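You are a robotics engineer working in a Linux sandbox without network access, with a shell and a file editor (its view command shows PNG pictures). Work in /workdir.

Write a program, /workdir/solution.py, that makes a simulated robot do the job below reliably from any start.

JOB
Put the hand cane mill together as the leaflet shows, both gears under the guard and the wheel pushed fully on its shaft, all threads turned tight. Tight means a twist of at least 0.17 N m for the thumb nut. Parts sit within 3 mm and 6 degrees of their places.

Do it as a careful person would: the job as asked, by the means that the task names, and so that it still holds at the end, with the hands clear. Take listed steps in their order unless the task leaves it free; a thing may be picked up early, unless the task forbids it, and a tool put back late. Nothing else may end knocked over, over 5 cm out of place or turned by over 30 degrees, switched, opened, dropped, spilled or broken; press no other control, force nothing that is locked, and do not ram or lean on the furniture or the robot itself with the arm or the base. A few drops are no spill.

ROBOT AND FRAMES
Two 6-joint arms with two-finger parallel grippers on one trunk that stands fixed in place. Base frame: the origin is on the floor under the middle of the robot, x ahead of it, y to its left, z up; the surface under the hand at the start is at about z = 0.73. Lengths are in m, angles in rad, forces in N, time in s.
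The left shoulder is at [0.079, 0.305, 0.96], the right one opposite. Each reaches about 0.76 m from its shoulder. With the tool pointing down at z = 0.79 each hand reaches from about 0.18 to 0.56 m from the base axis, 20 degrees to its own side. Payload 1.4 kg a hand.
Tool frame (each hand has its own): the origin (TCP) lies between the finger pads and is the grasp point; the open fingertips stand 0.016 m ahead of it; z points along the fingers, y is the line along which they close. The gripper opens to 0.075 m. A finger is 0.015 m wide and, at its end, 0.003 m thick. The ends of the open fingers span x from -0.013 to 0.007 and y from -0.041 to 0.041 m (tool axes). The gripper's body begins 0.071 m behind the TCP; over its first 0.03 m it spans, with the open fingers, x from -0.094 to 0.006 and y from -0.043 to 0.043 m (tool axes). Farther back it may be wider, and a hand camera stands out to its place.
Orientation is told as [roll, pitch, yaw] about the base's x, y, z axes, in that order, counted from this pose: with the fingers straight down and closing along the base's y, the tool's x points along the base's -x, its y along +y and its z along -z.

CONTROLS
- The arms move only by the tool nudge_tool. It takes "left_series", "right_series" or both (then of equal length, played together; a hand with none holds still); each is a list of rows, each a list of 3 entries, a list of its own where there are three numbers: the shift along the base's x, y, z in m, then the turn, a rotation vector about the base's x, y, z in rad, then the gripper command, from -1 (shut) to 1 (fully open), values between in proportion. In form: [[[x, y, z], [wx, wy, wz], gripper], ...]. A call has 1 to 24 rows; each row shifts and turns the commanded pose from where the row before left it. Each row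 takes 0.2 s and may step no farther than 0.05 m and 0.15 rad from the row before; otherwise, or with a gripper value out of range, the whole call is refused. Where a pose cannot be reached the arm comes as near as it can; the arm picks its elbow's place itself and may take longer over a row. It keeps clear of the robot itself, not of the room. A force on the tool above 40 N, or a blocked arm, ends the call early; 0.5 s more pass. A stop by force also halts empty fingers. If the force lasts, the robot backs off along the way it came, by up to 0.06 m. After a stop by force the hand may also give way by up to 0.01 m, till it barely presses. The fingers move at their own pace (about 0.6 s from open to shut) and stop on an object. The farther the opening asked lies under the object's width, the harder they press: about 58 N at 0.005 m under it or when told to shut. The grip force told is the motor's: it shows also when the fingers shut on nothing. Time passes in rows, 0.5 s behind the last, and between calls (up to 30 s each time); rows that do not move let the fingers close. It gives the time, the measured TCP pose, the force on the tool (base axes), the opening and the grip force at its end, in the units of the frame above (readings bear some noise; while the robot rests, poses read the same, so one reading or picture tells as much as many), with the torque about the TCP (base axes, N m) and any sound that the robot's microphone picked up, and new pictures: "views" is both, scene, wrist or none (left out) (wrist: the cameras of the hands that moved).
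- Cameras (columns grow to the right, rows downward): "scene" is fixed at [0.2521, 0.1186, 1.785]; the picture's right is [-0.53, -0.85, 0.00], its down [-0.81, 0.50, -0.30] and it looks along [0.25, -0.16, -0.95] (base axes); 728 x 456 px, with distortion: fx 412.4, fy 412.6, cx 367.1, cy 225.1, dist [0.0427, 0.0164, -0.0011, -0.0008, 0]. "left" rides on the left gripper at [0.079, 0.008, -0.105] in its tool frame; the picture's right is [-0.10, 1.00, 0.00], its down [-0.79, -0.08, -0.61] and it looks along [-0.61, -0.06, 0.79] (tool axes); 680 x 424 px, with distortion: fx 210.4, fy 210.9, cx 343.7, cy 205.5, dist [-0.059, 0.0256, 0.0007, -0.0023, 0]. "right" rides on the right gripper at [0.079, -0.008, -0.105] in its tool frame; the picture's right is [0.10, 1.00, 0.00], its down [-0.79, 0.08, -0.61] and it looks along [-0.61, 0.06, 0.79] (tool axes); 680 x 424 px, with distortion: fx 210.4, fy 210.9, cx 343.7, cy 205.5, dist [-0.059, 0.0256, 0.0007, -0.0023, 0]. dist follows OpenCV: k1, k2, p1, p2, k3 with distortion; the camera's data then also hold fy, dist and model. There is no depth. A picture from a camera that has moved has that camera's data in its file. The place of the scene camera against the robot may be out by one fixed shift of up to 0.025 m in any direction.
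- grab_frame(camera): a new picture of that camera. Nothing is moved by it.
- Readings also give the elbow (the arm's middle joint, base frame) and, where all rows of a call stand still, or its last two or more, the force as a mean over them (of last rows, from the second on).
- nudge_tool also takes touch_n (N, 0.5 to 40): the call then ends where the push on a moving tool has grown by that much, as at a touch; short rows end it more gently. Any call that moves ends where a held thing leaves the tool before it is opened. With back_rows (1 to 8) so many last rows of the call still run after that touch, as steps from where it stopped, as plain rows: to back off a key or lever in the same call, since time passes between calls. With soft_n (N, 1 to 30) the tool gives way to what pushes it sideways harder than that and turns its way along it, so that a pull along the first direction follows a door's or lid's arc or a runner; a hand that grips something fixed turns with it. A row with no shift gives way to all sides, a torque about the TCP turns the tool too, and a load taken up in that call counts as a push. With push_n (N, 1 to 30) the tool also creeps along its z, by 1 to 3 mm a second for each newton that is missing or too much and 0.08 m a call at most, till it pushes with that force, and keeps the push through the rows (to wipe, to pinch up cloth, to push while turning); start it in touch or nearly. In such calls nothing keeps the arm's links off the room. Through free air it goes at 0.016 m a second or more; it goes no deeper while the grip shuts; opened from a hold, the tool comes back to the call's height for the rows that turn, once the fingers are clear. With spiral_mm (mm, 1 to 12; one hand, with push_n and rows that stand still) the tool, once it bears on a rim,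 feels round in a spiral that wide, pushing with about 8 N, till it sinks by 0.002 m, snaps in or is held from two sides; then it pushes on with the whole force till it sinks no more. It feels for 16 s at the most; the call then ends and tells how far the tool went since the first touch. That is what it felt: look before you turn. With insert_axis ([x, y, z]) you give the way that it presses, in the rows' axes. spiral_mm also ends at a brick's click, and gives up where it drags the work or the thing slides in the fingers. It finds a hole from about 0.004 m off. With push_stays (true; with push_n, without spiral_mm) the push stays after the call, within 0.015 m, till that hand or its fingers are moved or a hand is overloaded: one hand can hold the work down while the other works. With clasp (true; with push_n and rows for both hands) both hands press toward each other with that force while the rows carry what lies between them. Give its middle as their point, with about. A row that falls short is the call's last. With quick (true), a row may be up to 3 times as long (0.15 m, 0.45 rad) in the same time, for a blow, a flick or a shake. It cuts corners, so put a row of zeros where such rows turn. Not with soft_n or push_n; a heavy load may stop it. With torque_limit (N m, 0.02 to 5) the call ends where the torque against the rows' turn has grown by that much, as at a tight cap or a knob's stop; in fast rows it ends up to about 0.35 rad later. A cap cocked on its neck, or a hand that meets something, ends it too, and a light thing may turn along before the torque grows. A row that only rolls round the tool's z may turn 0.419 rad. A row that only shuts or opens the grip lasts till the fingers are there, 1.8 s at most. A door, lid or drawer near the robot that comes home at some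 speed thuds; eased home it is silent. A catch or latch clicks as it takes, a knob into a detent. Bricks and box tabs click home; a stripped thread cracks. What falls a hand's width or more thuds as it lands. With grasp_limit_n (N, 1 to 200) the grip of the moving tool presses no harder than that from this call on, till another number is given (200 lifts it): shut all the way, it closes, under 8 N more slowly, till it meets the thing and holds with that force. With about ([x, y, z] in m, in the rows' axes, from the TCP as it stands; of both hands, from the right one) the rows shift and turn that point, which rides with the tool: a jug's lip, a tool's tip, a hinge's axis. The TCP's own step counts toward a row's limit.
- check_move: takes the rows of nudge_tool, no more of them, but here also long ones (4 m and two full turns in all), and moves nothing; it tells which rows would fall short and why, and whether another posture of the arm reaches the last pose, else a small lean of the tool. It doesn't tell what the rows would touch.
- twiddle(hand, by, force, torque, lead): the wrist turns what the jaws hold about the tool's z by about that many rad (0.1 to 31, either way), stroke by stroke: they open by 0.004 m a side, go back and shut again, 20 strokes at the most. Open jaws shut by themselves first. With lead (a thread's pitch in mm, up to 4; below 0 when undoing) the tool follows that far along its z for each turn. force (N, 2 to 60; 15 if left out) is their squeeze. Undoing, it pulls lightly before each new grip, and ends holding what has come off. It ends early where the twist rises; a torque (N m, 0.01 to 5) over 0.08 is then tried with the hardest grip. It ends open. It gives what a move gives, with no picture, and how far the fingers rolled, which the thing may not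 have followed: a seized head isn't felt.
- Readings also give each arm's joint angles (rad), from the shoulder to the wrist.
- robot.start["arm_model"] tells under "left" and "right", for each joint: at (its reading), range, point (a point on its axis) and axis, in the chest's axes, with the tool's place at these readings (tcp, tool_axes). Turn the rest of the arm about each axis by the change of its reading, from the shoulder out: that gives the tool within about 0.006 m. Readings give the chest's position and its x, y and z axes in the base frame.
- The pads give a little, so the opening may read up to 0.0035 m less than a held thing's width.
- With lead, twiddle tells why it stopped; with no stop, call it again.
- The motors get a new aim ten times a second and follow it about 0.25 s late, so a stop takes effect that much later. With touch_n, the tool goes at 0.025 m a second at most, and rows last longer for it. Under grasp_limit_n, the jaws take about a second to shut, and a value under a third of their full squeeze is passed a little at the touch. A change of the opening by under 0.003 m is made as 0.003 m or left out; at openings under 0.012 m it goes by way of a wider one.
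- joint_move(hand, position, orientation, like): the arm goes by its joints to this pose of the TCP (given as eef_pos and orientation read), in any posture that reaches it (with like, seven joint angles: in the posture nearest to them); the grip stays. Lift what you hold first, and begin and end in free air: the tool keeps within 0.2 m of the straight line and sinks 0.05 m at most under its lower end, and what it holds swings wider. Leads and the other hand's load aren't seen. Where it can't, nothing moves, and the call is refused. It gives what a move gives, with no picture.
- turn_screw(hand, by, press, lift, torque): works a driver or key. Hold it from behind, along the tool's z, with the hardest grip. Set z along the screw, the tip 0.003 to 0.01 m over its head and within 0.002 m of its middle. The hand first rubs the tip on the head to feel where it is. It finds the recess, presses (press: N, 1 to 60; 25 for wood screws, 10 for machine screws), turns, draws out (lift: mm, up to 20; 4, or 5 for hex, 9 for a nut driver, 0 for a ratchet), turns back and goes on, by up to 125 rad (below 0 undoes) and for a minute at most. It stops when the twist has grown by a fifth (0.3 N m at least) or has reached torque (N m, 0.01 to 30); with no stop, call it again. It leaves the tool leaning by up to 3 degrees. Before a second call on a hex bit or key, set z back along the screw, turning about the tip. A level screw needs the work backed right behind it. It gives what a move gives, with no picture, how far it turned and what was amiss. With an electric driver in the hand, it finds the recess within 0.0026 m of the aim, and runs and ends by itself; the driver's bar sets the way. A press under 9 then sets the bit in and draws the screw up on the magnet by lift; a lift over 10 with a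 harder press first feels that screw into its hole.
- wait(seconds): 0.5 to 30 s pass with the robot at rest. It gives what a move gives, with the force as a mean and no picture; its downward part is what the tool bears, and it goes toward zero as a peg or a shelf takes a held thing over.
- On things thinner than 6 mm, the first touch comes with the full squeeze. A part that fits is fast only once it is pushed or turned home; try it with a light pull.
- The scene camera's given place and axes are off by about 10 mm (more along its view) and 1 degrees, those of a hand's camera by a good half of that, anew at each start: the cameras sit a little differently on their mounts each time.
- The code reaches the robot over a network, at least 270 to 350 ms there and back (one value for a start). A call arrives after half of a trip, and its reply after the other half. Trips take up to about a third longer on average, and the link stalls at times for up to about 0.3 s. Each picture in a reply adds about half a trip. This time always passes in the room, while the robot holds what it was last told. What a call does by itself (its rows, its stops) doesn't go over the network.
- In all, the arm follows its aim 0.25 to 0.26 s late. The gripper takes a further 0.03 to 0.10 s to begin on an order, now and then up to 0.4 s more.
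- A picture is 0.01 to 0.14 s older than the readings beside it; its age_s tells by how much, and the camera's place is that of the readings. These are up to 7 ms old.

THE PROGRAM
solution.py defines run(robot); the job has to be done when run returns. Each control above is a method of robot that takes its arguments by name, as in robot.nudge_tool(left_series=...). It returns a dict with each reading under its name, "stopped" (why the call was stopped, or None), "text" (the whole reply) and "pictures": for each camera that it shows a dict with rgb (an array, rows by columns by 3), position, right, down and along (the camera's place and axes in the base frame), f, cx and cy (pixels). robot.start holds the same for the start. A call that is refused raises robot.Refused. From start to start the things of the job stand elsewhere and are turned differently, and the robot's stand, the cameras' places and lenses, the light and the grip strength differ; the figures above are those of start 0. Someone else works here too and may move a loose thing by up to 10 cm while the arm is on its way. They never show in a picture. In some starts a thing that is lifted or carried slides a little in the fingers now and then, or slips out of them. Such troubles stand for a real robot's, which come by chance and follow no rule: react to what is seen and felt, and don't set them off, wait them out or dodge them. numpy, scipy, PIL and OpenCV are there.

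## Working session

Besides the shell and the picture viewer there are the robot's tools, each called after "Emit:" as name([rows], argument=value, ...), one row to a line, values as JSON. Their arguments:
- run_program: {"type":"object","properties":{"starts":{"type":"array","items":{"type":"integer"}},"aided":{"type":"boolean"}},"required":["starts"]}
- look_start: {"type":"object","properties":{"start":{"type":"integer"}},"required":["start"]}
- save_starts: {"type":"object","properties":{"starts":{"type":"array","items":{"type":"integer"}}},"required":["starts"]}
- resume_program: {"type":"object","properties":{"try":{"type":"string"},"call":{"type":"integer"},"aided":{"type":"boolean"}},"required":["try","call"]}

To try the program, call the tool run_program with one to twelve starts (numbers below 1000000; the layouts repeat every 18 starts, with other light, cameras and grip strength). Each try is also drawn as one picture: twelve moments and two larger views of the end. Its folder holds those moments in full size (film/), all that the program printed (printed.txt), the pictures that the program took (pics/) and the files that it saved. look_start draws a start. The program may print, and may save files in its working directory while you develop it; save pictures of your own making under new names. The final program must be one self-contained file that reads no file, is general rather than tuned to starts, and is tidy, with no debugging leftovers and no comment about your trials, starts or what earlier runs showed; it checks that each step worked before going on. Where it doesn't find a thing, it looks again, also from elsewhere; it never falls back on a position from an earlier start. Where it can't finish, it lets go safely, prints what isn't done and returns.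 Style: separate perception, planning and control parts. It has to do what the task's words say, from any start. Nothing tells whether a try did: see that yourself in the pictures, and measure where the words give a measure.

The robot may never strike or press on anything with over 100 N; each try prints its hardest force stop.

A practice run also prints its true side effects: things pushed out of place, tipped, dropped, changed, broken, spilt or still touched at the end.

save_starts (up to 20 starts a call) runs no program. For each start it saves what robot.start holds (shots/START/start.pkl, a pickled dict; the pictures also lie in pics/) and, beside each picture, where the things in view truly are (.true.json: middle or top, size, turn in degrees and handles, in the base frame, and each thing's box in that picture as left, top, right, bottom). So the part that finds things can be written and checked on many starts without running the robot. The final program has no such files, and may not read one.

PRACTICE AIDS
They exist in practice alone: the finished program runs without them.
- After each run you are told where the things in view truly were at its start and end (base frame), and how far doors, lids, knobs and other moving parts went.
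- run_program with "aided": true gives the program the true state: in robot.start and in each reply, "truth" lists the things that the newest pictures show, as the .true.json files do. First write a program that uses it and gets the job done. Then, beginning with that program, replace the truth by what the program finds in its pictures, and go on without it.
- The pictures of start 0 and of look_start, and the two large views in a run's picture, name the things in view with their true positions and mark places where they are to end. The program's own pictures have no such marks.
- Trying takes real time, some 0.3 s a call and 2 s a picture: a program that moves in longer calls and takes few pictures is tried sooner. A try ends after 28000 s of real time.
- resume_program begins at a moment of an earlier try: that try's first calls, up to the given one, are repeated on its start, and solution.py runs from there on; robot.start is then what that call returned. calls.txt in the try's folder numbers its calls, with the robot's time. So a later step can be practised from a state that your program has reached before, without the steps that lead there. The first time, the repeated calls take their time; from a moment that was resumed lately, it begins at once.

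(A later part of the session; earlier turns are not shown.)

```bash
cd /workdir; cat src/a_geom.py src/c_vision.py
```

```text
"""Assembles the hand cane mill with two soft arms, guided by model-based vision."""
import itertools

import cv2
import numpy as np
from scipy.spatial import ConvexHull

# ======================================================================================
# Geometry
# ======================================================================================
MM = 1e-3
DEG = np.pi / 180
X, Y, Z = np.eye(3)
TOOL_DOWN = np.diag([-1.0, 1.0, -1.0])


def unit(v):
    return v / (np.linalg.norm(v, axis=-1, keepdims=True) + 1e-12)


def rot(vector):
    return cv2.Rodrigues(np.asarray(vector, float))[0]


def rotvec(R):
    """Rotation vector of a matrix, exact also for very small turns."""
    s = 0.5 * np.array([R[2, 1] - R[1, 2], R[0, 2] - R[2, 0], R[1, 0] - R[0, 1]])
    sine, cosine = np.linalg.norm(s), 0.5 * (np.trace(R) - 1)
    if cosine < -0.9:
        return cv2.Rodrigues(np.ascontiguousarray(R))[0].ravel()
    return s * (np.arctan2(sine, cosine) / sine if sine > 1e-9 else 1.0)


def orthonormal(R):
    u, _, vt = np.linalg.svd(R)
    return u @ vt


def pose(p=(0, 0, 0), R=np.eye(3)):
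    T = np.eye(4)
    T[:3, :3], T[:3, 3] = R, p
    return T


def flat_pose(x, y, z, yaw):
    return pose((x, y, z), rot(Z * yaw))


def inv(T):
    return pose(-T[:3, :3].T @ T[:3, 3], T[:3, :3].T)


def apply(T, points):
    return np.asarray(points, float) @ T[:3, :3].T + T[:3, 3]


def moved(T, step):
    """The pose shifted by step[:3] and turned about its own origin by step[3:], in outer axes."""
    return pose(T[:3, 3] + step[:3], rot(step[3:]) @ T[:3, :3])


def between(A, B):
    """The step that moves pose A to pose B."""
    return np.r_[B[:3, 3] - A[:3, 3], rotvec(B[:3, :3] @ A[:3, :3].T)]


def shifted(T, shift):
    return pose(T[:3, 3] + shift, T[:3, :3])


def heading(T):
    return np.arctan2(T[1, 0], T[0, 0])


def wrap(angle, period=2 * np.pi):
    return (angle + period / 2) % period - period / 2


def skew(v):
    return np.array([[0, -v[2], v[1]], [v[2], 0, -v[0]], [-v[1], v[0], 0]])


# Convex solids are given by their corners, in millimetres.
def box(x0, x1, y0, y1, z0, z1):
    return np.array(list(itertools.product((x0, x1), (y0, y1), (z0, z1))), float)


def block(x0, x1, y0, y1, z0, z1, bevel, drop):
    """A box whose top edges are chamfered."""
    top = box(x0 + bevel, x1 - bevel, y0 + bevel, y1 - bevel, z1, z1)[::2]
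    return np.vstack([box(x0, x1, y0, y1, z0, z1 - drop), top])


def lathe(profile, axis=2, at=(0, 0, 0), sides=24, phase=0.0, arc=None):
    """A convex body of revolution from (radius, height) pairs."""
    angles = phase + np.arange(sides) * 2 * np.pi / sides if arc is None else np.linspace(*arc, sides // 2 + 1)
    rings = [np.c_[r * np.cos(angles), r * np.sin(angles), np.full(len(angles), h)] for r, h in profile]
    return np.roll(np.vstack(rings), axis - 2, axis=1) + at


def turned(points, angle, axis=Z):
    return points @ rot(axis * angle).T


class Shape:
    """A union of painted convex solids less some cut-outs, with points sampled along its edges."""

    def __init__(self, solids, cuts=(), step=1.5):
        self.corners = [np.asarray(v, float) * MM for v, _ in solids]
        self.paints = np.array([paint for _, paint in solids])
        self.cut_corners = [np.asarray(v, float) * MM for v in cuts]
        hulls = [ConvexHull(v) for v in self.corners + self.cut_corners]
        faces = [np.unique(h.equations.round(7), axis=0) for h in hulls]
        planes = np.tile([0.0, 0.0, 0.0, -1.0], (len(faces), max(map(len, faces)), 1))
        for padded, face in zip(planes, faces):
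            padded[:len(face)] = face
        self.planes, self.cut_planes = planes[:len(solids)], planes[len(solids):]
        self.centres = np.array([(v.min(0) + v.max(0)) / 2 for v in self.corners])
        self.radii = np.array([np.linalg.norm(v - c, axis=1).max() for v, c in zip(self.corners, self.centres)])
        self.vertices = np.vstack(self.corners)
        self.middle = (self.vertices.min(0) + self.vertices.max(0)) / 2
        self.radius = np.linalg.norm(self.vertices - self.middle, axis=1).max()
        self._sample_edges(hulls, step * MM)

    def _sample_edges(self, hulls, step):
        rows, first = [], 0
        for index, hull in enumerate(hulls):
            for f, (triangle, neighbours) in enumerate(zip(hull.simplices, hull.neighbors)):
                for k, g in enumerate(neighbours):
                    na, nb = hull.equations[f, :3], hull.equations[g, :3]
                    if g > f and na @ nb < 0.9995:
                        a, b = triangle[k - 1], triangle[k - 2]
                        count = int(round(np.linalg.norm(hull.points[a] - hull.points[b]) / step + 0.3))
                        rows += [(first + a, first + b, (i + 0.5) / count, index, *na, *nb) for i in range(count)]
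            first += len(hull.points)
        rows = np.array(rows)
        every = np.vstack([h.points for h in hulls])
        ends, share, solid = rows[:, :2].astype(int), rows[:, 2:3], rows[:, 3].astype(int)
        points = every[ends[:, 0]] * (1 - share) + every[ends[:, 1]] * share
        along = unit(every[ends[:, 1]] - every[ends[:, 0]])
        na, nb = rows[:, 4:7], rows[:, 7:10]
        smooth = (na * nb).sum(1) > 0.9
        filled = np.mean([self.contains(points + 0.15 * MM * (na * np.cos(a) + np.cross(along, na) * np.sin(a)))
                          for a in (np.arange(24) + 0.5) * np.pi / 12], axis=0)
        crease = (abs(filled - 0.5) > 0.05) & (filled > 0.02) & (filled < 0.98)
        keep = np.where(smooth, (filled < 0.52) & (filled > 0.3) & (solid < len(self.corners)), crease)
        self.points, self.along, self.smooth = points[keep], along[keep], smooth[keep]
        self.normals = np.stack([na[keep], nb[keep]], axis=1)
        self.ends, self.share, self.step = ends[keep], share[keep], step
        self.point_paints = self.paints[np.where(solid < len(self.corners), solid, 0)][keep]

    def contains(self, points):
        inside = np.zeros(len(points), bool)
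        for planes, centre, radius in zip(self.planes, self.centres, self.radii):
            near = np.flatnonzero(((points - centre) ** 2).sum(1) <= radius ** 2)
            inside[near] |= (points[near] @ planes[:, :3].T + planes[:, 3]).max(1) < 0
        for planes in self.cut_planes:
            inside &= (points @ planes[:, :3].T + planes[:, 3]).max(1) > 0
        return inside

    def distance(self, points, limit=0.05):
        """A lower bound of each point's distance from the solids, negative inside, at most limit."""
        result = np.full(len(points), limit)
        near = np.flatnonzero(np.linalg.norm(points - self.middle, axis=1) < self.radius + limit)
        if len(near):
            gap = np.linalg.norm(points[near, None] - self.centres, axis=2) - self.radii
            i, j = np.nonzero(gap < limit)
            planes = self.planes[j]
            depth = (np.einsum('nkd,nd->nk', planes[..., :3], points[near[i]]) + planes[..., 3]).max(1)
            np.minimum.at(result, near[i], np.maximum(depth, gap[i, j]))
        return result

    def cast(self, origin, rays, shrink=0.0):
        """Distance along each unit ray to the first solid (inf for none), and that solid's paint."""
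        reach, paint = np.full(len(rays), np.inf), np.zeros(len(rays), int)
        to = self.middle - origin
        near = np.flatnonzero(to @ to - np.maximum(rays @ to, 0) ** 2 < self.radius ** 2)
        to = self.centres - origin
        i, j = np.nonzero((to ** 2).sum(1) - np.maximum(rays[near] @ to.T, 0) ** 2 < self.radii ** 2)
        if len(i):
            i = near[i]
            height = (self.planes[..., :3] @ origin + self.planes[..., 3] + shrink)[j]
            rate = (self.planes[j, :, :3] @ rays[i, :, None])[..., 0] + 1e-12
            t = -height / rate
            enter = np.where(rate < 0, t, 0).max(1)
            hit = np.flatnonzero(enter < np.where(rate > 0, t, np.inf).min(1))
            hit = hit[np.argsort(-enter[hit])]
            reach[i[hit]], paint[i[hit]] = enter[hit], self.paints[j[hit]]
        return reach, paint


# ======================================================================================
# Perception: pictures and the fitting of models to them
# ======================================================================================
def ramp(value, low, high):
    return np.clip((value - low) / (high - low), 0, 1)


class Picture:
    """A picture with its lens, its colour gradients and each paint's likelihood for every pixel."""

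    def __init__(self, data, balance=(1, 1, 1)):
        self.focal = np.array([data['f'], data['fy']], float)
        self.centre = np.array([data['cx'], data['cy']], float)
        self.dist = np.asarray(data['dist'], float)
        self.given = pose(data['position'], orthonormal(np.c_[data['right'], data['down'], data['along']]))
        self.rgb = np.asarray(data['rgb'])
        self.height, self.width = self.rgb.shape[:2]
        self.field = 1.02 * np.hypot(self.width, self.height) / 2 / self.focal[0]
        image = cv2.GaussianBlur(self.rgb.astype(np.float32) / 255, (0, 0), 0.6)
        self.slope_x = cv2.Scharr(image, -1, 1, 0, scale=1 / 32)
        self.slope_y = cv2.Scharr(image, -1, 0, 1, scale=1 / 32)
        self.level = cv2.blur(image.max(2), (5, 5)) + 0.15
        self.paints = self._paint_likelihoods(image * np.float32(balance))

    @staticmethod
    def _paint_likelihoods(image):
        hue, saturation, value = cv2.split(cv2.cvtColor(image, cv2.COLOR_RGB2HSV))

        def tone(middle, full, none, grey, strong):
            return ramp(abs((hue - middle + 180) % 360 - 180), none, full) * ramp(saturation, grey, strong)

        lit = ramp(value, 0.04, 0.10)
        return {BLUE: tone(212, 15, 30, 0.12, 0.28) * lit,
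                BRASS: tone(32, 9, 15, 0.48, 0.62) * lit,
                RED: tone(356, 12, 22, 0.35, 0.5) * lit,
                YELLOW: tone(52, 7, 13, 0.4, 0.58) * lit,
                BLACK: ramp(value, 0.42, 0.25) * ramp(saturation * value, 0.12, 0.06)}

    def project(self, points):
        """Pixels of points in the camera's frame."""
        xy = points[..., :2] / np.maximum(points[..., 2:], 1e-4)
        k1, k2, p1, p2, k3 = self.dist
        x, y = xy[..., 0], xy[..., 1]
        r2 = x * x + y * y
        gain = 1 + r2 * (k1 + r2 * (k2 + r2 * k3))
        bent = np.stack([x * gain + 2 * p1 * x * y + p2 * (r2 + 2 * x * x),
                         y * gain + 2 * p2 * x * y + p1 * (r2 + 2 * y * y)], axis=-1)
        return bent * self.focal + self.centre

    def rays(self, pixels):
        """Unit rays in the camera's frame."""
        K = np.array([[self.focal[0], 0, self.centre[0]], [0, self.focal[1], self.centre[1]], [0, 0, 1]])
        xy = cv2.undistortPoints(np.asarray(pixels, float).reshape(-1, 1, 2), K, self.dist)[:, 0]
        return unit(np.c_[xy, np.ones(len(xy))])

    def shows(self, points, border=3):
        pixels = self.project(points)
        return ((points[..., 2] > 0.02) & (np.hypot(points[..., 0], points[..., 1]) < self.field * points[..., 2])
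                & (pixels > border).all(-1) & (pixels < [self.width - 1 - border, self.height - 1 - border]).all(-1))

    @staticmethod
    def sample(image, pixels):
        pixels = pixels.astype(np.float32)
        return cv2.remap(image, pixels[..., 0], pixels[..., 1], cv2.INTER_LINEAR, borderMode=cv2.BORDER_REPLICATE)


def first_hits(scene, rays, shrink=0.0):
    """Distance and paint of what each camera ray meets; scene lists (shape, pose in the camera's frame)."""
    reach, paint = np.full(len(rays), np.inf), np.zeros(len(rays), int)
    for shape, T in scene:
        r, p = shape.cast(-T[:3, :3].T @ T[:3, 3], rays @ T[:3, :3], shrink)
        paint, reach = np.where(r < reach, p, paint), np.minimum(r, reach)
    return reach, paint


class Outline:
    """The visible edge points of one model in a picture, with the picture's edges near each of them."""

    def __init__(self, picture, shape, T, scene, window, spacing=3.0, most=500):
        self.picture, self.shape, self.window = picture, shape, int(window)
        points = apply(T, shape.points)
        facing = np.einsum('nkd,nd->nk', shape.normals, points @ T[:3, :3])
        index = np.flatnonzero(picture.shows(points) & (~shape.smooth | (facing[:, 0] * facing[:, 1] < 0)))
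        points = points[index]
        pixels = picture.project(points)
        tangent = picture.project(points + shape.along[index] @ T[:3, :3].T * 1e-4) - pixels
        length = np.linalg.norm(tangent, axis=1) * shape.step / 1e-4
        spacing = max(spacing, length.sum() / (2 * most))
        keep = np.diff(np.floor(np.cumsum(np.minimum(length, spacing)) / spacing + 1e-6), prepend=0) > 0
        self.whole = int(keep.sum())
        keep[keep] = (first_hits(scene, unit(points[keep]), 0.25 * MM)[0]
                      > np.linalg.norm(points[keep], axis=1) - 0.3 * MM)
        self.index, self.pixels, self.spacing = index[keep], pixels[keep], spacing
        self.points = shape.points[self.index]
        self.normal = unit(tangent[keep]) @ np.array([[0, 1.0], [-1.0, 0]])
        self.count = len(self.index)
        if self.count:
            self._search(scene)

    def _search(self, scene):
        picture, normal = self.picture, self.normal
        offsets = np.arange(-self.window - 3, self.window + 4, dtype=float)
        line = self.pixels[:, None] + offsets[:, None] * normal[:, None]
        gx, gy = picture.sample(picture.slope_x, line), picture.sample(picture.slope_y, line)
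        nx, ny = normal[:, None, :1], normal[:, None, 1:]
        across = np.linalg.norm(gx * nx + gy * ny, axis=2)
        lengthwise = np.linalg.norm(gx * ny - gy * nx, axis=2)
        strength = np.maximum(across - 1.2 * lengthwise, 0) / picture.sample(picture.level, line)
        before, here, after = across[:, 2:-4], across[:, 3:-3], across[:, 4:-2]
        strength = strength[:, 3:-3] ** 2
        weight = strength / (strength + 0.035 ** 2) * ((here > before) & (here >= after))
        self.own = self.shape.point_paints[self.index]
        self.sides = [first_hits(scene, picture.rays(self.pixels + k * 1.5 * normal))[1] for k in (-1, 1)]
        self.rim = (self.sides[0] == self.own) != (self.sides[1] == self.own)
        for paint in set(self.own) & set(picture.paints):
            rows = self.own == paint
            likely = picture.sample(picture.paints[paint], line[rows])
            for side, seen in zip(self.sides, (likely[:, 1:-5], likely[:, 5:-1])):
                weight[rows] *= np.where((side[rows] == paint)[:, None], 0.15 + 0.85 * seen, 1 - 0.8 * seen)
        place = offsets[3:-3] + np.clip(0.5 * (after - before) / (2 * here - before - after + 1e-9), -0.5, 0.5)
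        best = np.argsort(-weight, axis=1)[:, :min(8, 2 + self.window // 2)]
        self.found, self.weight = np.take_along_axis(place, best, 1), np.take_along_axis(weight, best, 1)

    def linearise(self, points):
        """Offsets along the normals of the points (camera's frame), and their gradients by those points."""
        pixels = self.picture.project(points[:, None] + np.vstack([np.zeros(3), np.eye(3) * 1e-5]))
        offset = ((pixels - self.pixels[:, None]) * self.normal[:, None]).sum(2)
        return offset[:, 0], (offset[:, 1:] - offset[:, :1]) / 1e-5

    def match(self, offset, sigma):
        """For each point, how far the picture's edge lies beyond the offset, and the confidence in that."""
        gap = self.found - offset[:, None]
        share = self.weight * np.exp(-0.5 * (gap / sigma) ** 2)
        total = share.sum(1)
        return (share * gap).sum(1) / (total + 1e-9), total / (total + 0.15)

    def table(self, sigma):
        """Log likelihood of each point's offset, in half pixels from -window."""
        grid = np.arange(-2 * self.window, 2 * self.window + 1, dtype=np.float32) / 2
        bumps = self.weight[..., None] * np.exp(-0.5 * ((self.found[..., None] - grid) / sigma) ** 2)
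        table = np.log1p(bumps.max(1) / 0.2).astype(np.float32)
        table[:, [0, -1]] = 0
        return table


def search_step(outlines, offsets, gradients, covariance, rng, tries=500):
    """The parameter step, drawn from a Gaussian, that lays the outlines best on the picture's edges."""
    offset, gradient = np.concatenate(offsets), np.vstack(gradients)
    window = outlines[0].window
    values, vectors = np.linalg.eigh(covariance)
    root = (vectors * np.sqrt(np.maximum(values, 0)))[:, values > 1e-12]
    gradient = (gradient @ root).astype(np.float32)
    size = root.shape[1]
    mean, spread = np.zeros(size), np.eye(size) * 1.3
    rows = np.arange(len(offset)) * (4 * window + 1)
    for _ in range(8):
        sigma = max(0.9, 0.4 * np.sqrt(((gradient @ spread) ** 2).sum(1).mean()))
        table = np.vstack([o.table(sigma) for o in outlines]).ravel()
        steps = mean + rng.standard_normal((tries, size)) @ spread.T
        steps[0] = mean
        at = np.clip(2 * (steps.astype(np.float32) @ gradient.T + offset + window) + 0.5, 0, 4 * window)
        score = table[at.astype(int) + rows].sum(1) - 1.5 * (steps ** 2).sum(1)
        elite = steps[np.argsort(-score)[:tries // 16]]
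        mean = elite.mean(0)
        spread = np.linalg.cholesky(0.85 * np.atleast_2d(np.cov(elite.T)) + 0.1 * spread @ spread.T)
        if sigma <= 0.9:
            break
    return root @ mean
```

```bash
cd /workdir; cat dev/models.py dev/params.json dev/lib.py dev/base.py
```

```text
NONE,BLUE,BRASS,RED,YELLOW,BLACK,STEEL,WOOD,TRAY,GRIP=range(10)
class P(dict):
    __getattr__=dict.__getitem__
def m_frame(p):
    a=np.linspace(0,np.pi/2,5)
    s=[np.vstack([box(-p.bx+i,p.bx-i,-p.by+i,p.by-i,p.b0+j,p.bz-j) for i,j in zip(p.br*(1-np.cos(a)),p.br*(1-np.sin(a)))])]
    for a in (0,np.pi):
        o=[block(p.px-p.pt,p.px+p.pt,p.py0,p.py1,p.bz,p.pz,p.pb,p.pd),block(p.px-p.pt,p.px+p.pt,-p.py1,-p.py0,p.bz,p.pz,p.pb,p.pd),
           box(p.px-p.pt,p.px+p.pt,-p.py0,p.py0,p.bz,p.sill)]
        for k in(1,-1): o.append(np.array([[p.px+d,k*y,z] for d in(-p.gt,p.gt) for y,z in((p.py1,p.bz),(p.gy,p.bz),(p.py1,p.gz))]))
        o.append(box(-p.rx,p.rx,p.ry0,p.ry1,p.bz,p.rz))
        s+=[turned(v,a) for v in o]
    s.append(box(-p.sx,p.sx,p.sy-p.sx,p.sy+p.sx,p.bz,p.sz))
    s.append(block(p.kx0,p.kx1,-p.ky,p.ky,p.bz,p.kz,p.kb,p.kd))
    s.append(box(p.lx0,p.lx1,-p.ly,p.ly,p.bz,p.lz))
    s=[(v,BLUE) for v in s]
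    for k in(1,-1): s.append((lathe([(p.tr,p.pz),(p.tr,p.tz)],at=(k*p.px,k*p.ty,0),sides=16),STEEL))
    return s,[box(-p.sh,p.sh,p.sy-p.sh,p.sy+p.sh,p.bz,p.sz)]
def m_bearing(p,h,both):
    s=[box(-p.ci,p.ci,-p.cy,p.cy,-h/2,h/2),box(p.ci,p.co,-p.fy,p.fy,-h/2,h/2),box(-p.co,-p.ci,-p.fy,p.fy,-h/2,h/2)]
    c=lathe([(p.r,-p.co),(p.r,p.co)],axis=0,at=(0,0,h/2),arc=(np.pi,2*np.pi))
    return [(v,BRASS) for v in s],[c]+([turned(c,np.pi,X)] if both else [])
def m_half(p): return m_bearing(p,p.hh,False)
def m_double(p): return m_bearing(p,p.dh,True)
def m_roller(p,long):
    s=[(lathe([(p.r,-p.l),(p.r,p.l)],axis=0,sides=32),STEEL),(lathe([(p.gr,p.g0),(p.gr,p.g1)],axis=0,sides=32),BLACK),
       (lathe([(p.sr,p.g1),(p.sr,-p.l)],axis=0),STEEL),(lathe([(p.sr,p.l),(p.sr,p.h0 if long else p.s1)],axis=0),STEEL)]
    if long: s.append((lathe([(p.hr,p.h0),(p.hr,p.h1-p.hd),(p.hr-p.hb,p.h1)],axis=0,sides=6,phase=p.ph*DEG),STEEL))
    return s,[]
def m_short(p): return m_roller(p,False)
def m_long(p): return m_roller(p,True)
def m_plate(p):
    return [(box(-p.x,p.x,-p.y,p.y,0,p.t),BLUE),(box(-p.rx,p.rx,-p.ry,p.ry,p.t,p.rz),BLUE)],[lathe([(p.hr,0),(p.hr,p.t)],at=(k*p.hx,k*p.hy,0),sides=16) for k in(1,-1)]
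def m_nut(p):
    return [(lathe([(p.r0,0),(p.r0,p.z0)]),RED),(lathe([(p.r1,p.z0),(p.r1,p.z1)]),RED)],[lathe([(p.hr,0),(p.hr,p.z1)],sides=16)]
def m_guard(p):
    s=[box(-p.x,-p.x+p.t,-p.y,p.y,0,p.z),box(-p.x+p.t,p.x,-p.y,-p.y+p.t,0,p.z),box(-p.x+p.t,p.x,p.y-p.t,p.y,0,p.z),box(-p.x+p.t,p.x,-p.y+p.t,p.y-p.t,p.z-p.t,p.z)]
    return [(v,YELLOW) for v in s]+[(lathe([(p.kr,p.z),(p.kr,p.kz)],at=(p.kx,0,0)),BLACK)],[]
def m_chute(p):
    s=[box(-p.l,p.l,-p.l,p.l,0,p.z0),box(-p.x,p.x,p.y0,p.y1,p.z0,p.z1),box(-p.x,-p.x+p.t,p.y0,p.y1,p.z1,p.z2),box(p.x-p.t,p.x,p.y0,p.y1,p.z1,p.z2)]
    return [(v,STEEL) for v in s],[]
def rounded(x,y,r,z0,z1):
    a=np.linspace(0,np.pi/2,5);q=np.c_[x-r+r*np.cos(a),y-r+r*np.sin(a)]
    return np.array([[i*u,j*v,z] for u,v in q for i in(1,-1) for j in(1,-1) for z in(z0,z1)])
def wall(x,y,r,t,z0,z1):
    a=np.linspace(0,np.pi/2,5);ring=[]
    for k,(i,j) in enumerate(((1,1),(-1,1),(-1,-1),(1,-1))):
        for b in a+k*np.pi/2: ring.append([[i*(x-r)+q*np.cos(b),j*(y-r)+q*np.sin(b),z] for q in(r,r-t) for z in(z0,z1)])
    return [np.array(ring[i-1]+ring[i]) for i in range(len(ring))]
def m_pan(p):
    return [(v,STEEL) for v in [rounded(p.x,p.y,p.r,0,p.f)]+wall(p.x,p.y,p.r,p.t,p.f,p.z)],[]
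def m_wheel(p):
    s=[];n=36;b=np.arange(16)*np.pi/8
    c=np.c_[p.R+p.r*np.cos(b),0*b,p.z+p.r*np.sin(b)]
    for i in range(n): s.append((np.vstack([turned(c,i*2*np.pi/n),turned(c,(i+1)*2*np.pi/n)]),RED))
    for i in range(6): s.append((turned(lathe([(p.sr,p.hr-2),(p.sr,p.R)],axis=0,at=(0,0,p.z),sides=16),(i*60+p.sa)*DEG),RED))
    s.append((lathe([(p.hr,0),(p.hr,p.hz)]),RED))
    s.append((turned(lathe([(p.g0,p.gz0),(p.g1,p.gz1),(p.g2,p.gz2)],at=(p.gR,0,0)),p.ga*DEG),WOOD))
    return s,[lathe([(p.xr,0),(p.xr,p.hz)],sides=6,phase=p.xa*DEG)]
def m_tray(p,left):
    s=[(v,TRAY) for v in wall(p.x,p.y,p.r,p.w,0,p.z)+[rounded(p.x-p.w,p.y-p.w,p.r-p.w,0,6)]]
    x,y=(p.lx,p.ly) if left else (p.rx,p.ry);o=[]
    for k in(1,-1):
        c=x+k*p.cx;o.append(box(c-p.ct,c+p.ct,y-p.cy,y+p.cy,6,p.cz))
        for j in(1,-1): o.append(box(c-p.ct,c+p.ct,y+j*p.e0,y+j*p.e1,p.cz,p.ez))
    cuts=[]
    if left:
        o+=[box(p.sx-p.s,p.sx+p.s,p.sy-p.s,p.sy+p.s,6,p.sz),block(p.gx+p.k0,p.gx+p.k1,p.gy-p.ky,p.gy+p.ky,6,p.kz,p.kb,p.kd),box(p.gx+p.l0,p.gx+p.l1,p.gy-p.l,p.gy+p.l,6,p.lz)]
        cuts=[box(p.sx-p.sh,p.sx+p.sh,p.sy-p.sh,p.sy+p.sh,6,p.sz)]
    return s+[(v,WOOD) for v in o],cuts
def m_ltray(p): return m_tray(p,True)
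def m_rtray(p): return m_tray(p,False)
PARAMS=dict(
 frame=P(b0=1,br=2.5,bx=100,by=85,bz=12,px=52,pt=8,py0=15.5,py1=33,pz=135,pb=2,pd=4,sill=38,gt=4,gy=65,gz=75,rx=30,ry0=51,ry1=54,rz=17,sx=13,sy=-68,sz=30,sh=5.5,kx0=-82,kx1=-66,ky=28,kz=24,kb=1.5,kd=3,lx0=-91,lx1=-87,ly=28,lz=20,tr=3,tz=159,ty=24),
 bearing=P(ci=8.5,co=11.5,cy=15,fy=20,r=6.3,hh=24,dh=46),
 roller=P(r=22,l=38,gr=24,g0=-79,g1=-70,sr=6,s1=69,h0=68,h1=96,hd=2,hb=1.5,hr=6,ph=0),
 plate=P(x=63,y=33,t=7,rx=22,ry=6,rz=23,hr=4,hx=52,hy=24),
 nut=P(r0=8,z0=10,r1=12.3,z1=27,hr=3),
 guard=P(x=11,y=31,t=2.5,z=130,kr=6,kz=144,kx=0),
 chute=P(l=5,z0=60,z1=63,z2=78,x=18,y0=-31,y1=31,t=2),
 pan=P(x=42.5,y=50,z=20,r=6,t=1.5,f=1.5),
 wheel=P(R=55,r=5,z=5,sr=3,sa=0,hr=12,hz=22,g0=4,gz0=10,g1=7,gz1=40,g2=5,gz2=58,gR=55,ga=0,xr=6.5,xa=0),
 tray=P(x=145,y=165,r=10,w=5,z=13,lx=-40,ly=-34,rx=-19,ry=-34,cx=50,ct=4,cy=16,cz=30,e0=8,e1=14,ez=40,sx=99,sy=-38,s=12,sz=19,sh=5.5,gx=72,gy=95,k0=-7.5,k1=11,ky=27.5,kz=19,kb=2,kd=4,l0=-16,l1=-12,l=31,lz=17))
MODELS=dict(frame=(m_frame,'frame'),half=(m_half,'bearing'),double=(m_double,'bearing'),short=(m_short,'roller'),long=(m_long,'roller'),plate=(m_plate,'plate'),nut=(m_nut,'nut'),guard=(m_guard,'guard'),chute=(m_chute,'chute'),pan=(m_pan,'pan'),wheel=(m_wheel,'wheel'),ltray=(m_ltray,'tray'),rtray=(m_rtray,'tray'))
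{"frame": {"b0": 4.68, "br": 2, "bx": 100, "by": 85, "bz": 15.92, "px": 53.24, "pt": 7.95, "py0": 15.49, "py1": 33.13, "pz": 137.26, "pb": 1.38, "pd": 4.36, "sill": 42.15, "gt": 4.03, "gy": 60.02, "gz": 85.16, "rx": 30.28, "ry0": 53.215, "ry1": 56.215, "rz": 20.05, "sx": 12.1, "sy": -71.11, "sz": 33.94, "sh": 5.21, "kx0": -83.7, "kx1": -63.97, "ky": 27.35, "kz": 29.39, "kb": 1.89, "kd": 6.04, "lx0": -94.41, "lx1": -90.89, "ly": 31.05, "lz": 26.07, "tr": 3, "tz": 159, "ty": 24.04}, "bearing": {"ci": 8.44, "co": 11.28, "cy": 14.85, "fy": 19.87, "r": 7.57, "hh": 23.57, "dh": 45.65}, "roller": {"r": 22.7, "l": 39.98, "gr": 24.54, "g0": -77.72, "g1": -68.5, "sr": 6.95, "s1": 67.99, "h0": 68.07, "h1": 95.01, "hd": 2.99, "hb": 1.95, "hr": 6.98, "ph": 12.32}, "plate": {"x": 63.08, "y": 33.02, "t": 7.81, "rx": 23.34, "ry": 5.45, "rz": 22.18, "hr": 3.72, "hx": 53.05, "hy": 24.14}, "nut": {"r0": 7.87, "z0": 11.02, "r1": 12.35, "z1": 26.33, "hr": 3.1}, "guard": {"x": 11.0, "y": 30.94, "t": 3.07, "z": 129.05, "kr": 5.78, "kz": 143.59, "kx": -2.39}, "chute": {"l": 5.0, "z0": 60.47, "z1": 62.69, "z2": 78.02, "x": 17.55, "y0": -21.99, "y1": 40.08, "t": 2}, "pan": {"x": 42.71, "y": 49.8, "z": 19.58, "r": 7.4, "t": 1.3, "f": 1.5}, "wheel": {"R": 56.18, "r": 5.84, "z": 5.84, "sr": 3.99, "sa": 0.39, "hr": 12.47, "hz": 24.01, "g0": 7.7, "gz0": 10.33, "g1": 9.02, "gz1": 51.71, "g2": 6.03, "gz2": 58.12, "gR": 52.12, "ga": 0.36, "xr": 7.08, "xa": 0.52}, "tray": {"x": 150.0, "y": 165.17, "r": 11.25, "w": 4.01, "z": 13.11, "lx": -40.19, "ly": -35.13, "rx": -14.97, "ry": -35.08, "cx": 53.15, "ct": 4.78, "cy": 13.89, "cz": 28.96, "e0": 8.01, "e1": 13.95, "ez": 37.71, "sx": 98.05, "sy": -40.17, "s": 12.48, "sz": 21.69, "sh": 5.53, "gx": 71, "gy": 96, "k0": -4.19, "k1": 11.49, "ky": 29.55, "kz": 17.78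, "kb": 0.95, "kd": -0.87, "l0": -17.0, "l1": -14.27, "l": 31.79, "lz": 15.83}}import pickle,json,glob,time,sys,os
from scipy.spatial.transform import Rotation as Rot
exec(open('/workdir/src/a_geom.py').read());exec(open('/workdir/dev/models.py').read());exec(open('/workdir/src/c_vision.py').read())
np.set_printoptions(precision=2,suppress=True,linewidth=170)
if os.path.exists('/workdir/dev/params.json'):
    for k,v in json.load(open('/workdir/dev/params.json')).items():
        for a,b in v.items():
            if k in PARAMS and a in PARAMS[k]: PARAMS[k][a]=b
def build(k): f,g=MODELS[k];return Shape(*f(PARAMS[g]))
KIND={'cane mill frame':'frame','juice pan':'pan','half bearing':'half','double bearing':'double','short roller':'short','long roller':'long','gear guard':'guard','mill top plate':'plate','hand wheel':'wheel','feed chute':'chute','thumb nut':'nut'}
def from_truth(truth):
    out=[]
    for t in truth:
        k=KIND[t['name']];c=np.array(t['centre']);yaw=t['yaw']*DEG;z=t['foot_top_z'][0]
        if k in('half','double'): T=pose(c,rot(Z*yaw)@rot(X*t['tilt']*DEG))
        elif k in('short','long'):
            T=flat_pose(*c,yaw+np.pi/2);p=PARAMS['roller'];T=T@pose([-(p.g0+(p.s1 if k=='short' else p.h1))/2*MM,0,0])
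        elif k=='chute':
            if t['tilt']>10: continue
            T=flat_pose(c[0],c[1],0.736,yaw)
        else: T=flat_pose(c[0],c[1],z,yaw)
        out.append([k,T])
    return out
def draw(pic,scene,s=2,which=None,roi=None,gamma=0.75):
    im=(255*(pic.rgb[...,::-1]/255.)**gamma).astype(np.uint8)
    flip=pic.width==680
    if flip: im=im[::-1,::-1]
    x0,y0,x1,y1=roi or (0,0,pic.width,pic.height)
    im=cv2.resize(np.ascontiguousarray(im[y0:y1,x0:x1]),None,fx=s,fy=s,interpolation=cv2.INTER_CUBIC)
    for i,(sh,T) in enumerate(scene):
        if which is not None and i not in which: continue
        o=Outline(pic,sh,T,scene,3,spacing=1.0,most=5000)
        if not o.count: continue
        g,c=o.match(np.zeros(o.count),0.8)
        for u,cc in zip(o.pixels,c):
            if flip:u=np.array([679,423])-u
            u=(u-[x0,y0]+0.5)*s-0.5
            cv2.circle(im,(int(u[0]*16),int(u[1]*16)),14 if s>2.5 else 10,(0,255,0) if cc>0.5 else (255,0,255),-1,cv2.LINE_AA,4)
    return im
def grid(ims,cols,out):
    H=max(i.shape[0] for i in ims);W=max(i.shape[1] for i in ims)
    ims=[cv2.copyMakeBorder(i,0,H-i.shape[0],0,W-i.shape[1],0) for i in ims]
    while len(ims)%cols: ims.append(np.zeros_like(ims[0]))
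    cv2.imwrite(out,np.vstack([np.hstack(ims[i:i+cols]) for i in range(0,len(ims),cols)]))
def loadpic(f):
    d=json.load(open(f.replace('.png','.json')));d['rgb']=cv2.imread(f)[...,::-1].copy();return d
def cam_grad(C,pc,g):
    "gradient of offsets by camera step (world axes)"
    gw=g@C[:3,:3].T;return -np.c_[gw,np.cross(pc@C[:3,:3].T,gw)]
def obj_grad(C,T,pl,g):
    gw=g@C[:3,:3].T;return np.c_[gw,np.cross(pl@T[:3,:3].T,gw)]
def fit_cam(pic,C,bodies,blockers,sig=(0.008,3*DEG),kinds=None,wins=(30,12,5),rng=np.random.default_rng(0)):
    cov=np.diag([sig[0]]*3+[sig[1]]*3)**2;C0=C
    for w in wins:
        scene=[(sh,inv(C)@T) for k,sh,T in bodies]
        os_=[(Outline(pic,sh,T,scene+blockers,w,spacing=4,most=250),T) for (k,_,_),(sh,T) in zip(bodies,scene) if kinds is None or k in kinds]
        os_=[(o,T) for o,T in os_ if o.count>5]
        if not os_: return C,0,0
        L=[o.linearise(apply(T,o.points)) for o,T in os_];G=[cam_grad(C,apply(T,o.points),l[1]) for (o,T),l in zip(os_,L)]
        x=search_step([o for o,_ in os_],[l[0] for l in L],G,cov*(w/wins[0])**2,rng) if w>5 else np.zeros(6)
        GG=np.vstack(G)
        for sg in(2,1.5,1,1):
            M=[o.match(l[0]+g@x,sg) for (o,_),l,g in zip(os_,L,G)];r=np.concatenate([m[0] for m in M]);c=np.concatenate([m[1] for m in M])
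            x=x+np.linalg.solve(GG.T@(GG*c[:,None])+np.linalg.inv(cov),GG.T@(c*r)-np.linalg.inv(cov)@(between(C0,C)+x))
        C=moved(C,x)
    return C,c.mean(),len(c)
import numpy as np, cv2, pickle
from scipy.spatial.transform import Rotation as Rot
R0=np.diag([-1.,1.,-1.])
def rpy2R(o): return Rot.from_euler('xyz',o).as_matrix()@R0
def R2rpy(R): return Rot.from_matrix(R@R0.T).as_euler('xyz')
def rv(v): return Rot.from_rotvec(v).as_matrix()
def logR(R): return Rot.from_matrix(R).as_rotvec()
def ori(yaw,tilt,roll=0.):
    "tilt outward (deg) in direction yaw (deg), then roll about vertical-ish tool axis"
    return rv([0,0,np.radians(yaw)])@rv([0,-np.radians(tilt),0])@rv([0,0,np.radians(roll)])@R0
class Kin:
    def __init__(s,m,chest_p,chest_ax):
        idx=[0,1,3,4,5,6]; s.idx=idx
        C=np.array(chest_ax,float).T; p=np.array(chest_p,float)
        s.q0=np.array(m['at'])[idx]; s.lim=np.array(m['range'])[idx]
        s.pt=np.array(m['point'])[idx]@C.T+p
        a=np.array(m['axis'])[idx]@C.T; s.ax=a/np.linalg.norm(a,axis=1)[:,None]
        s.tcp=C@np.array(m['tcp'])+p; s.R=Rot.from_matrix(C@np.array(m['tool_axes']).T).as_matrix()
    def fk(s,q,jac=False):
        R=np.eye(3);t=np.zeros(3);P=[];A=[]
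        for i in range(6):
            P.append(R@s.pt[i]+t);A.append(R@s.ax[i])
            Ri=cv2.Rodrigues(s.ax[i]*(q[i]-s.q0[i]))[0]
            t=t+R@(s.pt[i]-Ri@s.pt[i]);R=R@Ri
        p=R@s.tcp+t;Rt=R@s.R
        if not jac: return p,Rt
        P=np.array(P);A=np.array(A)
        return p,Rt,np.vstack([np.cross(A,p-P).T,A.T]),P
    def ik(s,p,R,q=None,it=60):
        q=s.q0.copy() if q is None else q.copy()
        for _ in range(it):
            pp,RR,J,_=s.fk(q,True)
            e=np.r_[p-pp,0.2*cv2.Rodrigues(R@RR.T)[0].ravel()];J[3:]*=0.2
            if np.linalg.norm(e)<1e-5:break
            d=np.linalg.solve(J.T@J+1e-4*np.eye(6),J.T@e);d*=min(1,0.3/np.abs(d).max())
            q=np.clip(q+d,s.lim[:,0],s.lim[:,1])
        return q,np.linalg.norm(e)
class Arm:
    def __init__(s,robot,side):
        s.r=robot;s.side=side;st=robot.start
        s.p=np.array(st[side+'_eef_pos']);s.R=rpy2R(st[side+'_orientation']);s.g=1.;s.last=st
    def meas(s): return np.array(s.last[s.side+'_eef_pos']),rpy2R(s.last[s.side+'_orientation'])
    def go(s,p=None,R=None,g=None,step=0.04,rstep=0.12,hold=0,**kw):
        p=s.p if p is None else np.array(p,float);R=s.R if R is None else R
        if g is not None:s.g=g
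        d=p-s.p;w=logR(R@s.R.T)
        n=max(1,int(np.ceil(max(np.linalg.norm(d)/step,np.linalg.norm(w)/rstep))))
        rows=[[list(d/n),list(w/n),s.g]]*n+[[[0,0,0],[0,0,0],s.g]]*hold
        for i in range(0,len(rows),24):
            s.last=s.r.nudge_tool(**{s.side+'_series':rows[i:i+24]},**kw)
            if s.last['stopped']: print('STOP',s.last['stopped']);break
        s.p=p;s.R=R
        mp,mR=s.meas();print(s.side,'cmd',p.round(4),'err mm',((mp-p)*1e3).round(1),'deg',np.degrees(logR(mR@R.T)).round(1),'F',s.last[s.side+'_ft_force'],'w',s.last[s.side+'_grip_width'])
        return s.last
    def look(s):
        r=s.r.grab_frame(camera=s.side);return r
```

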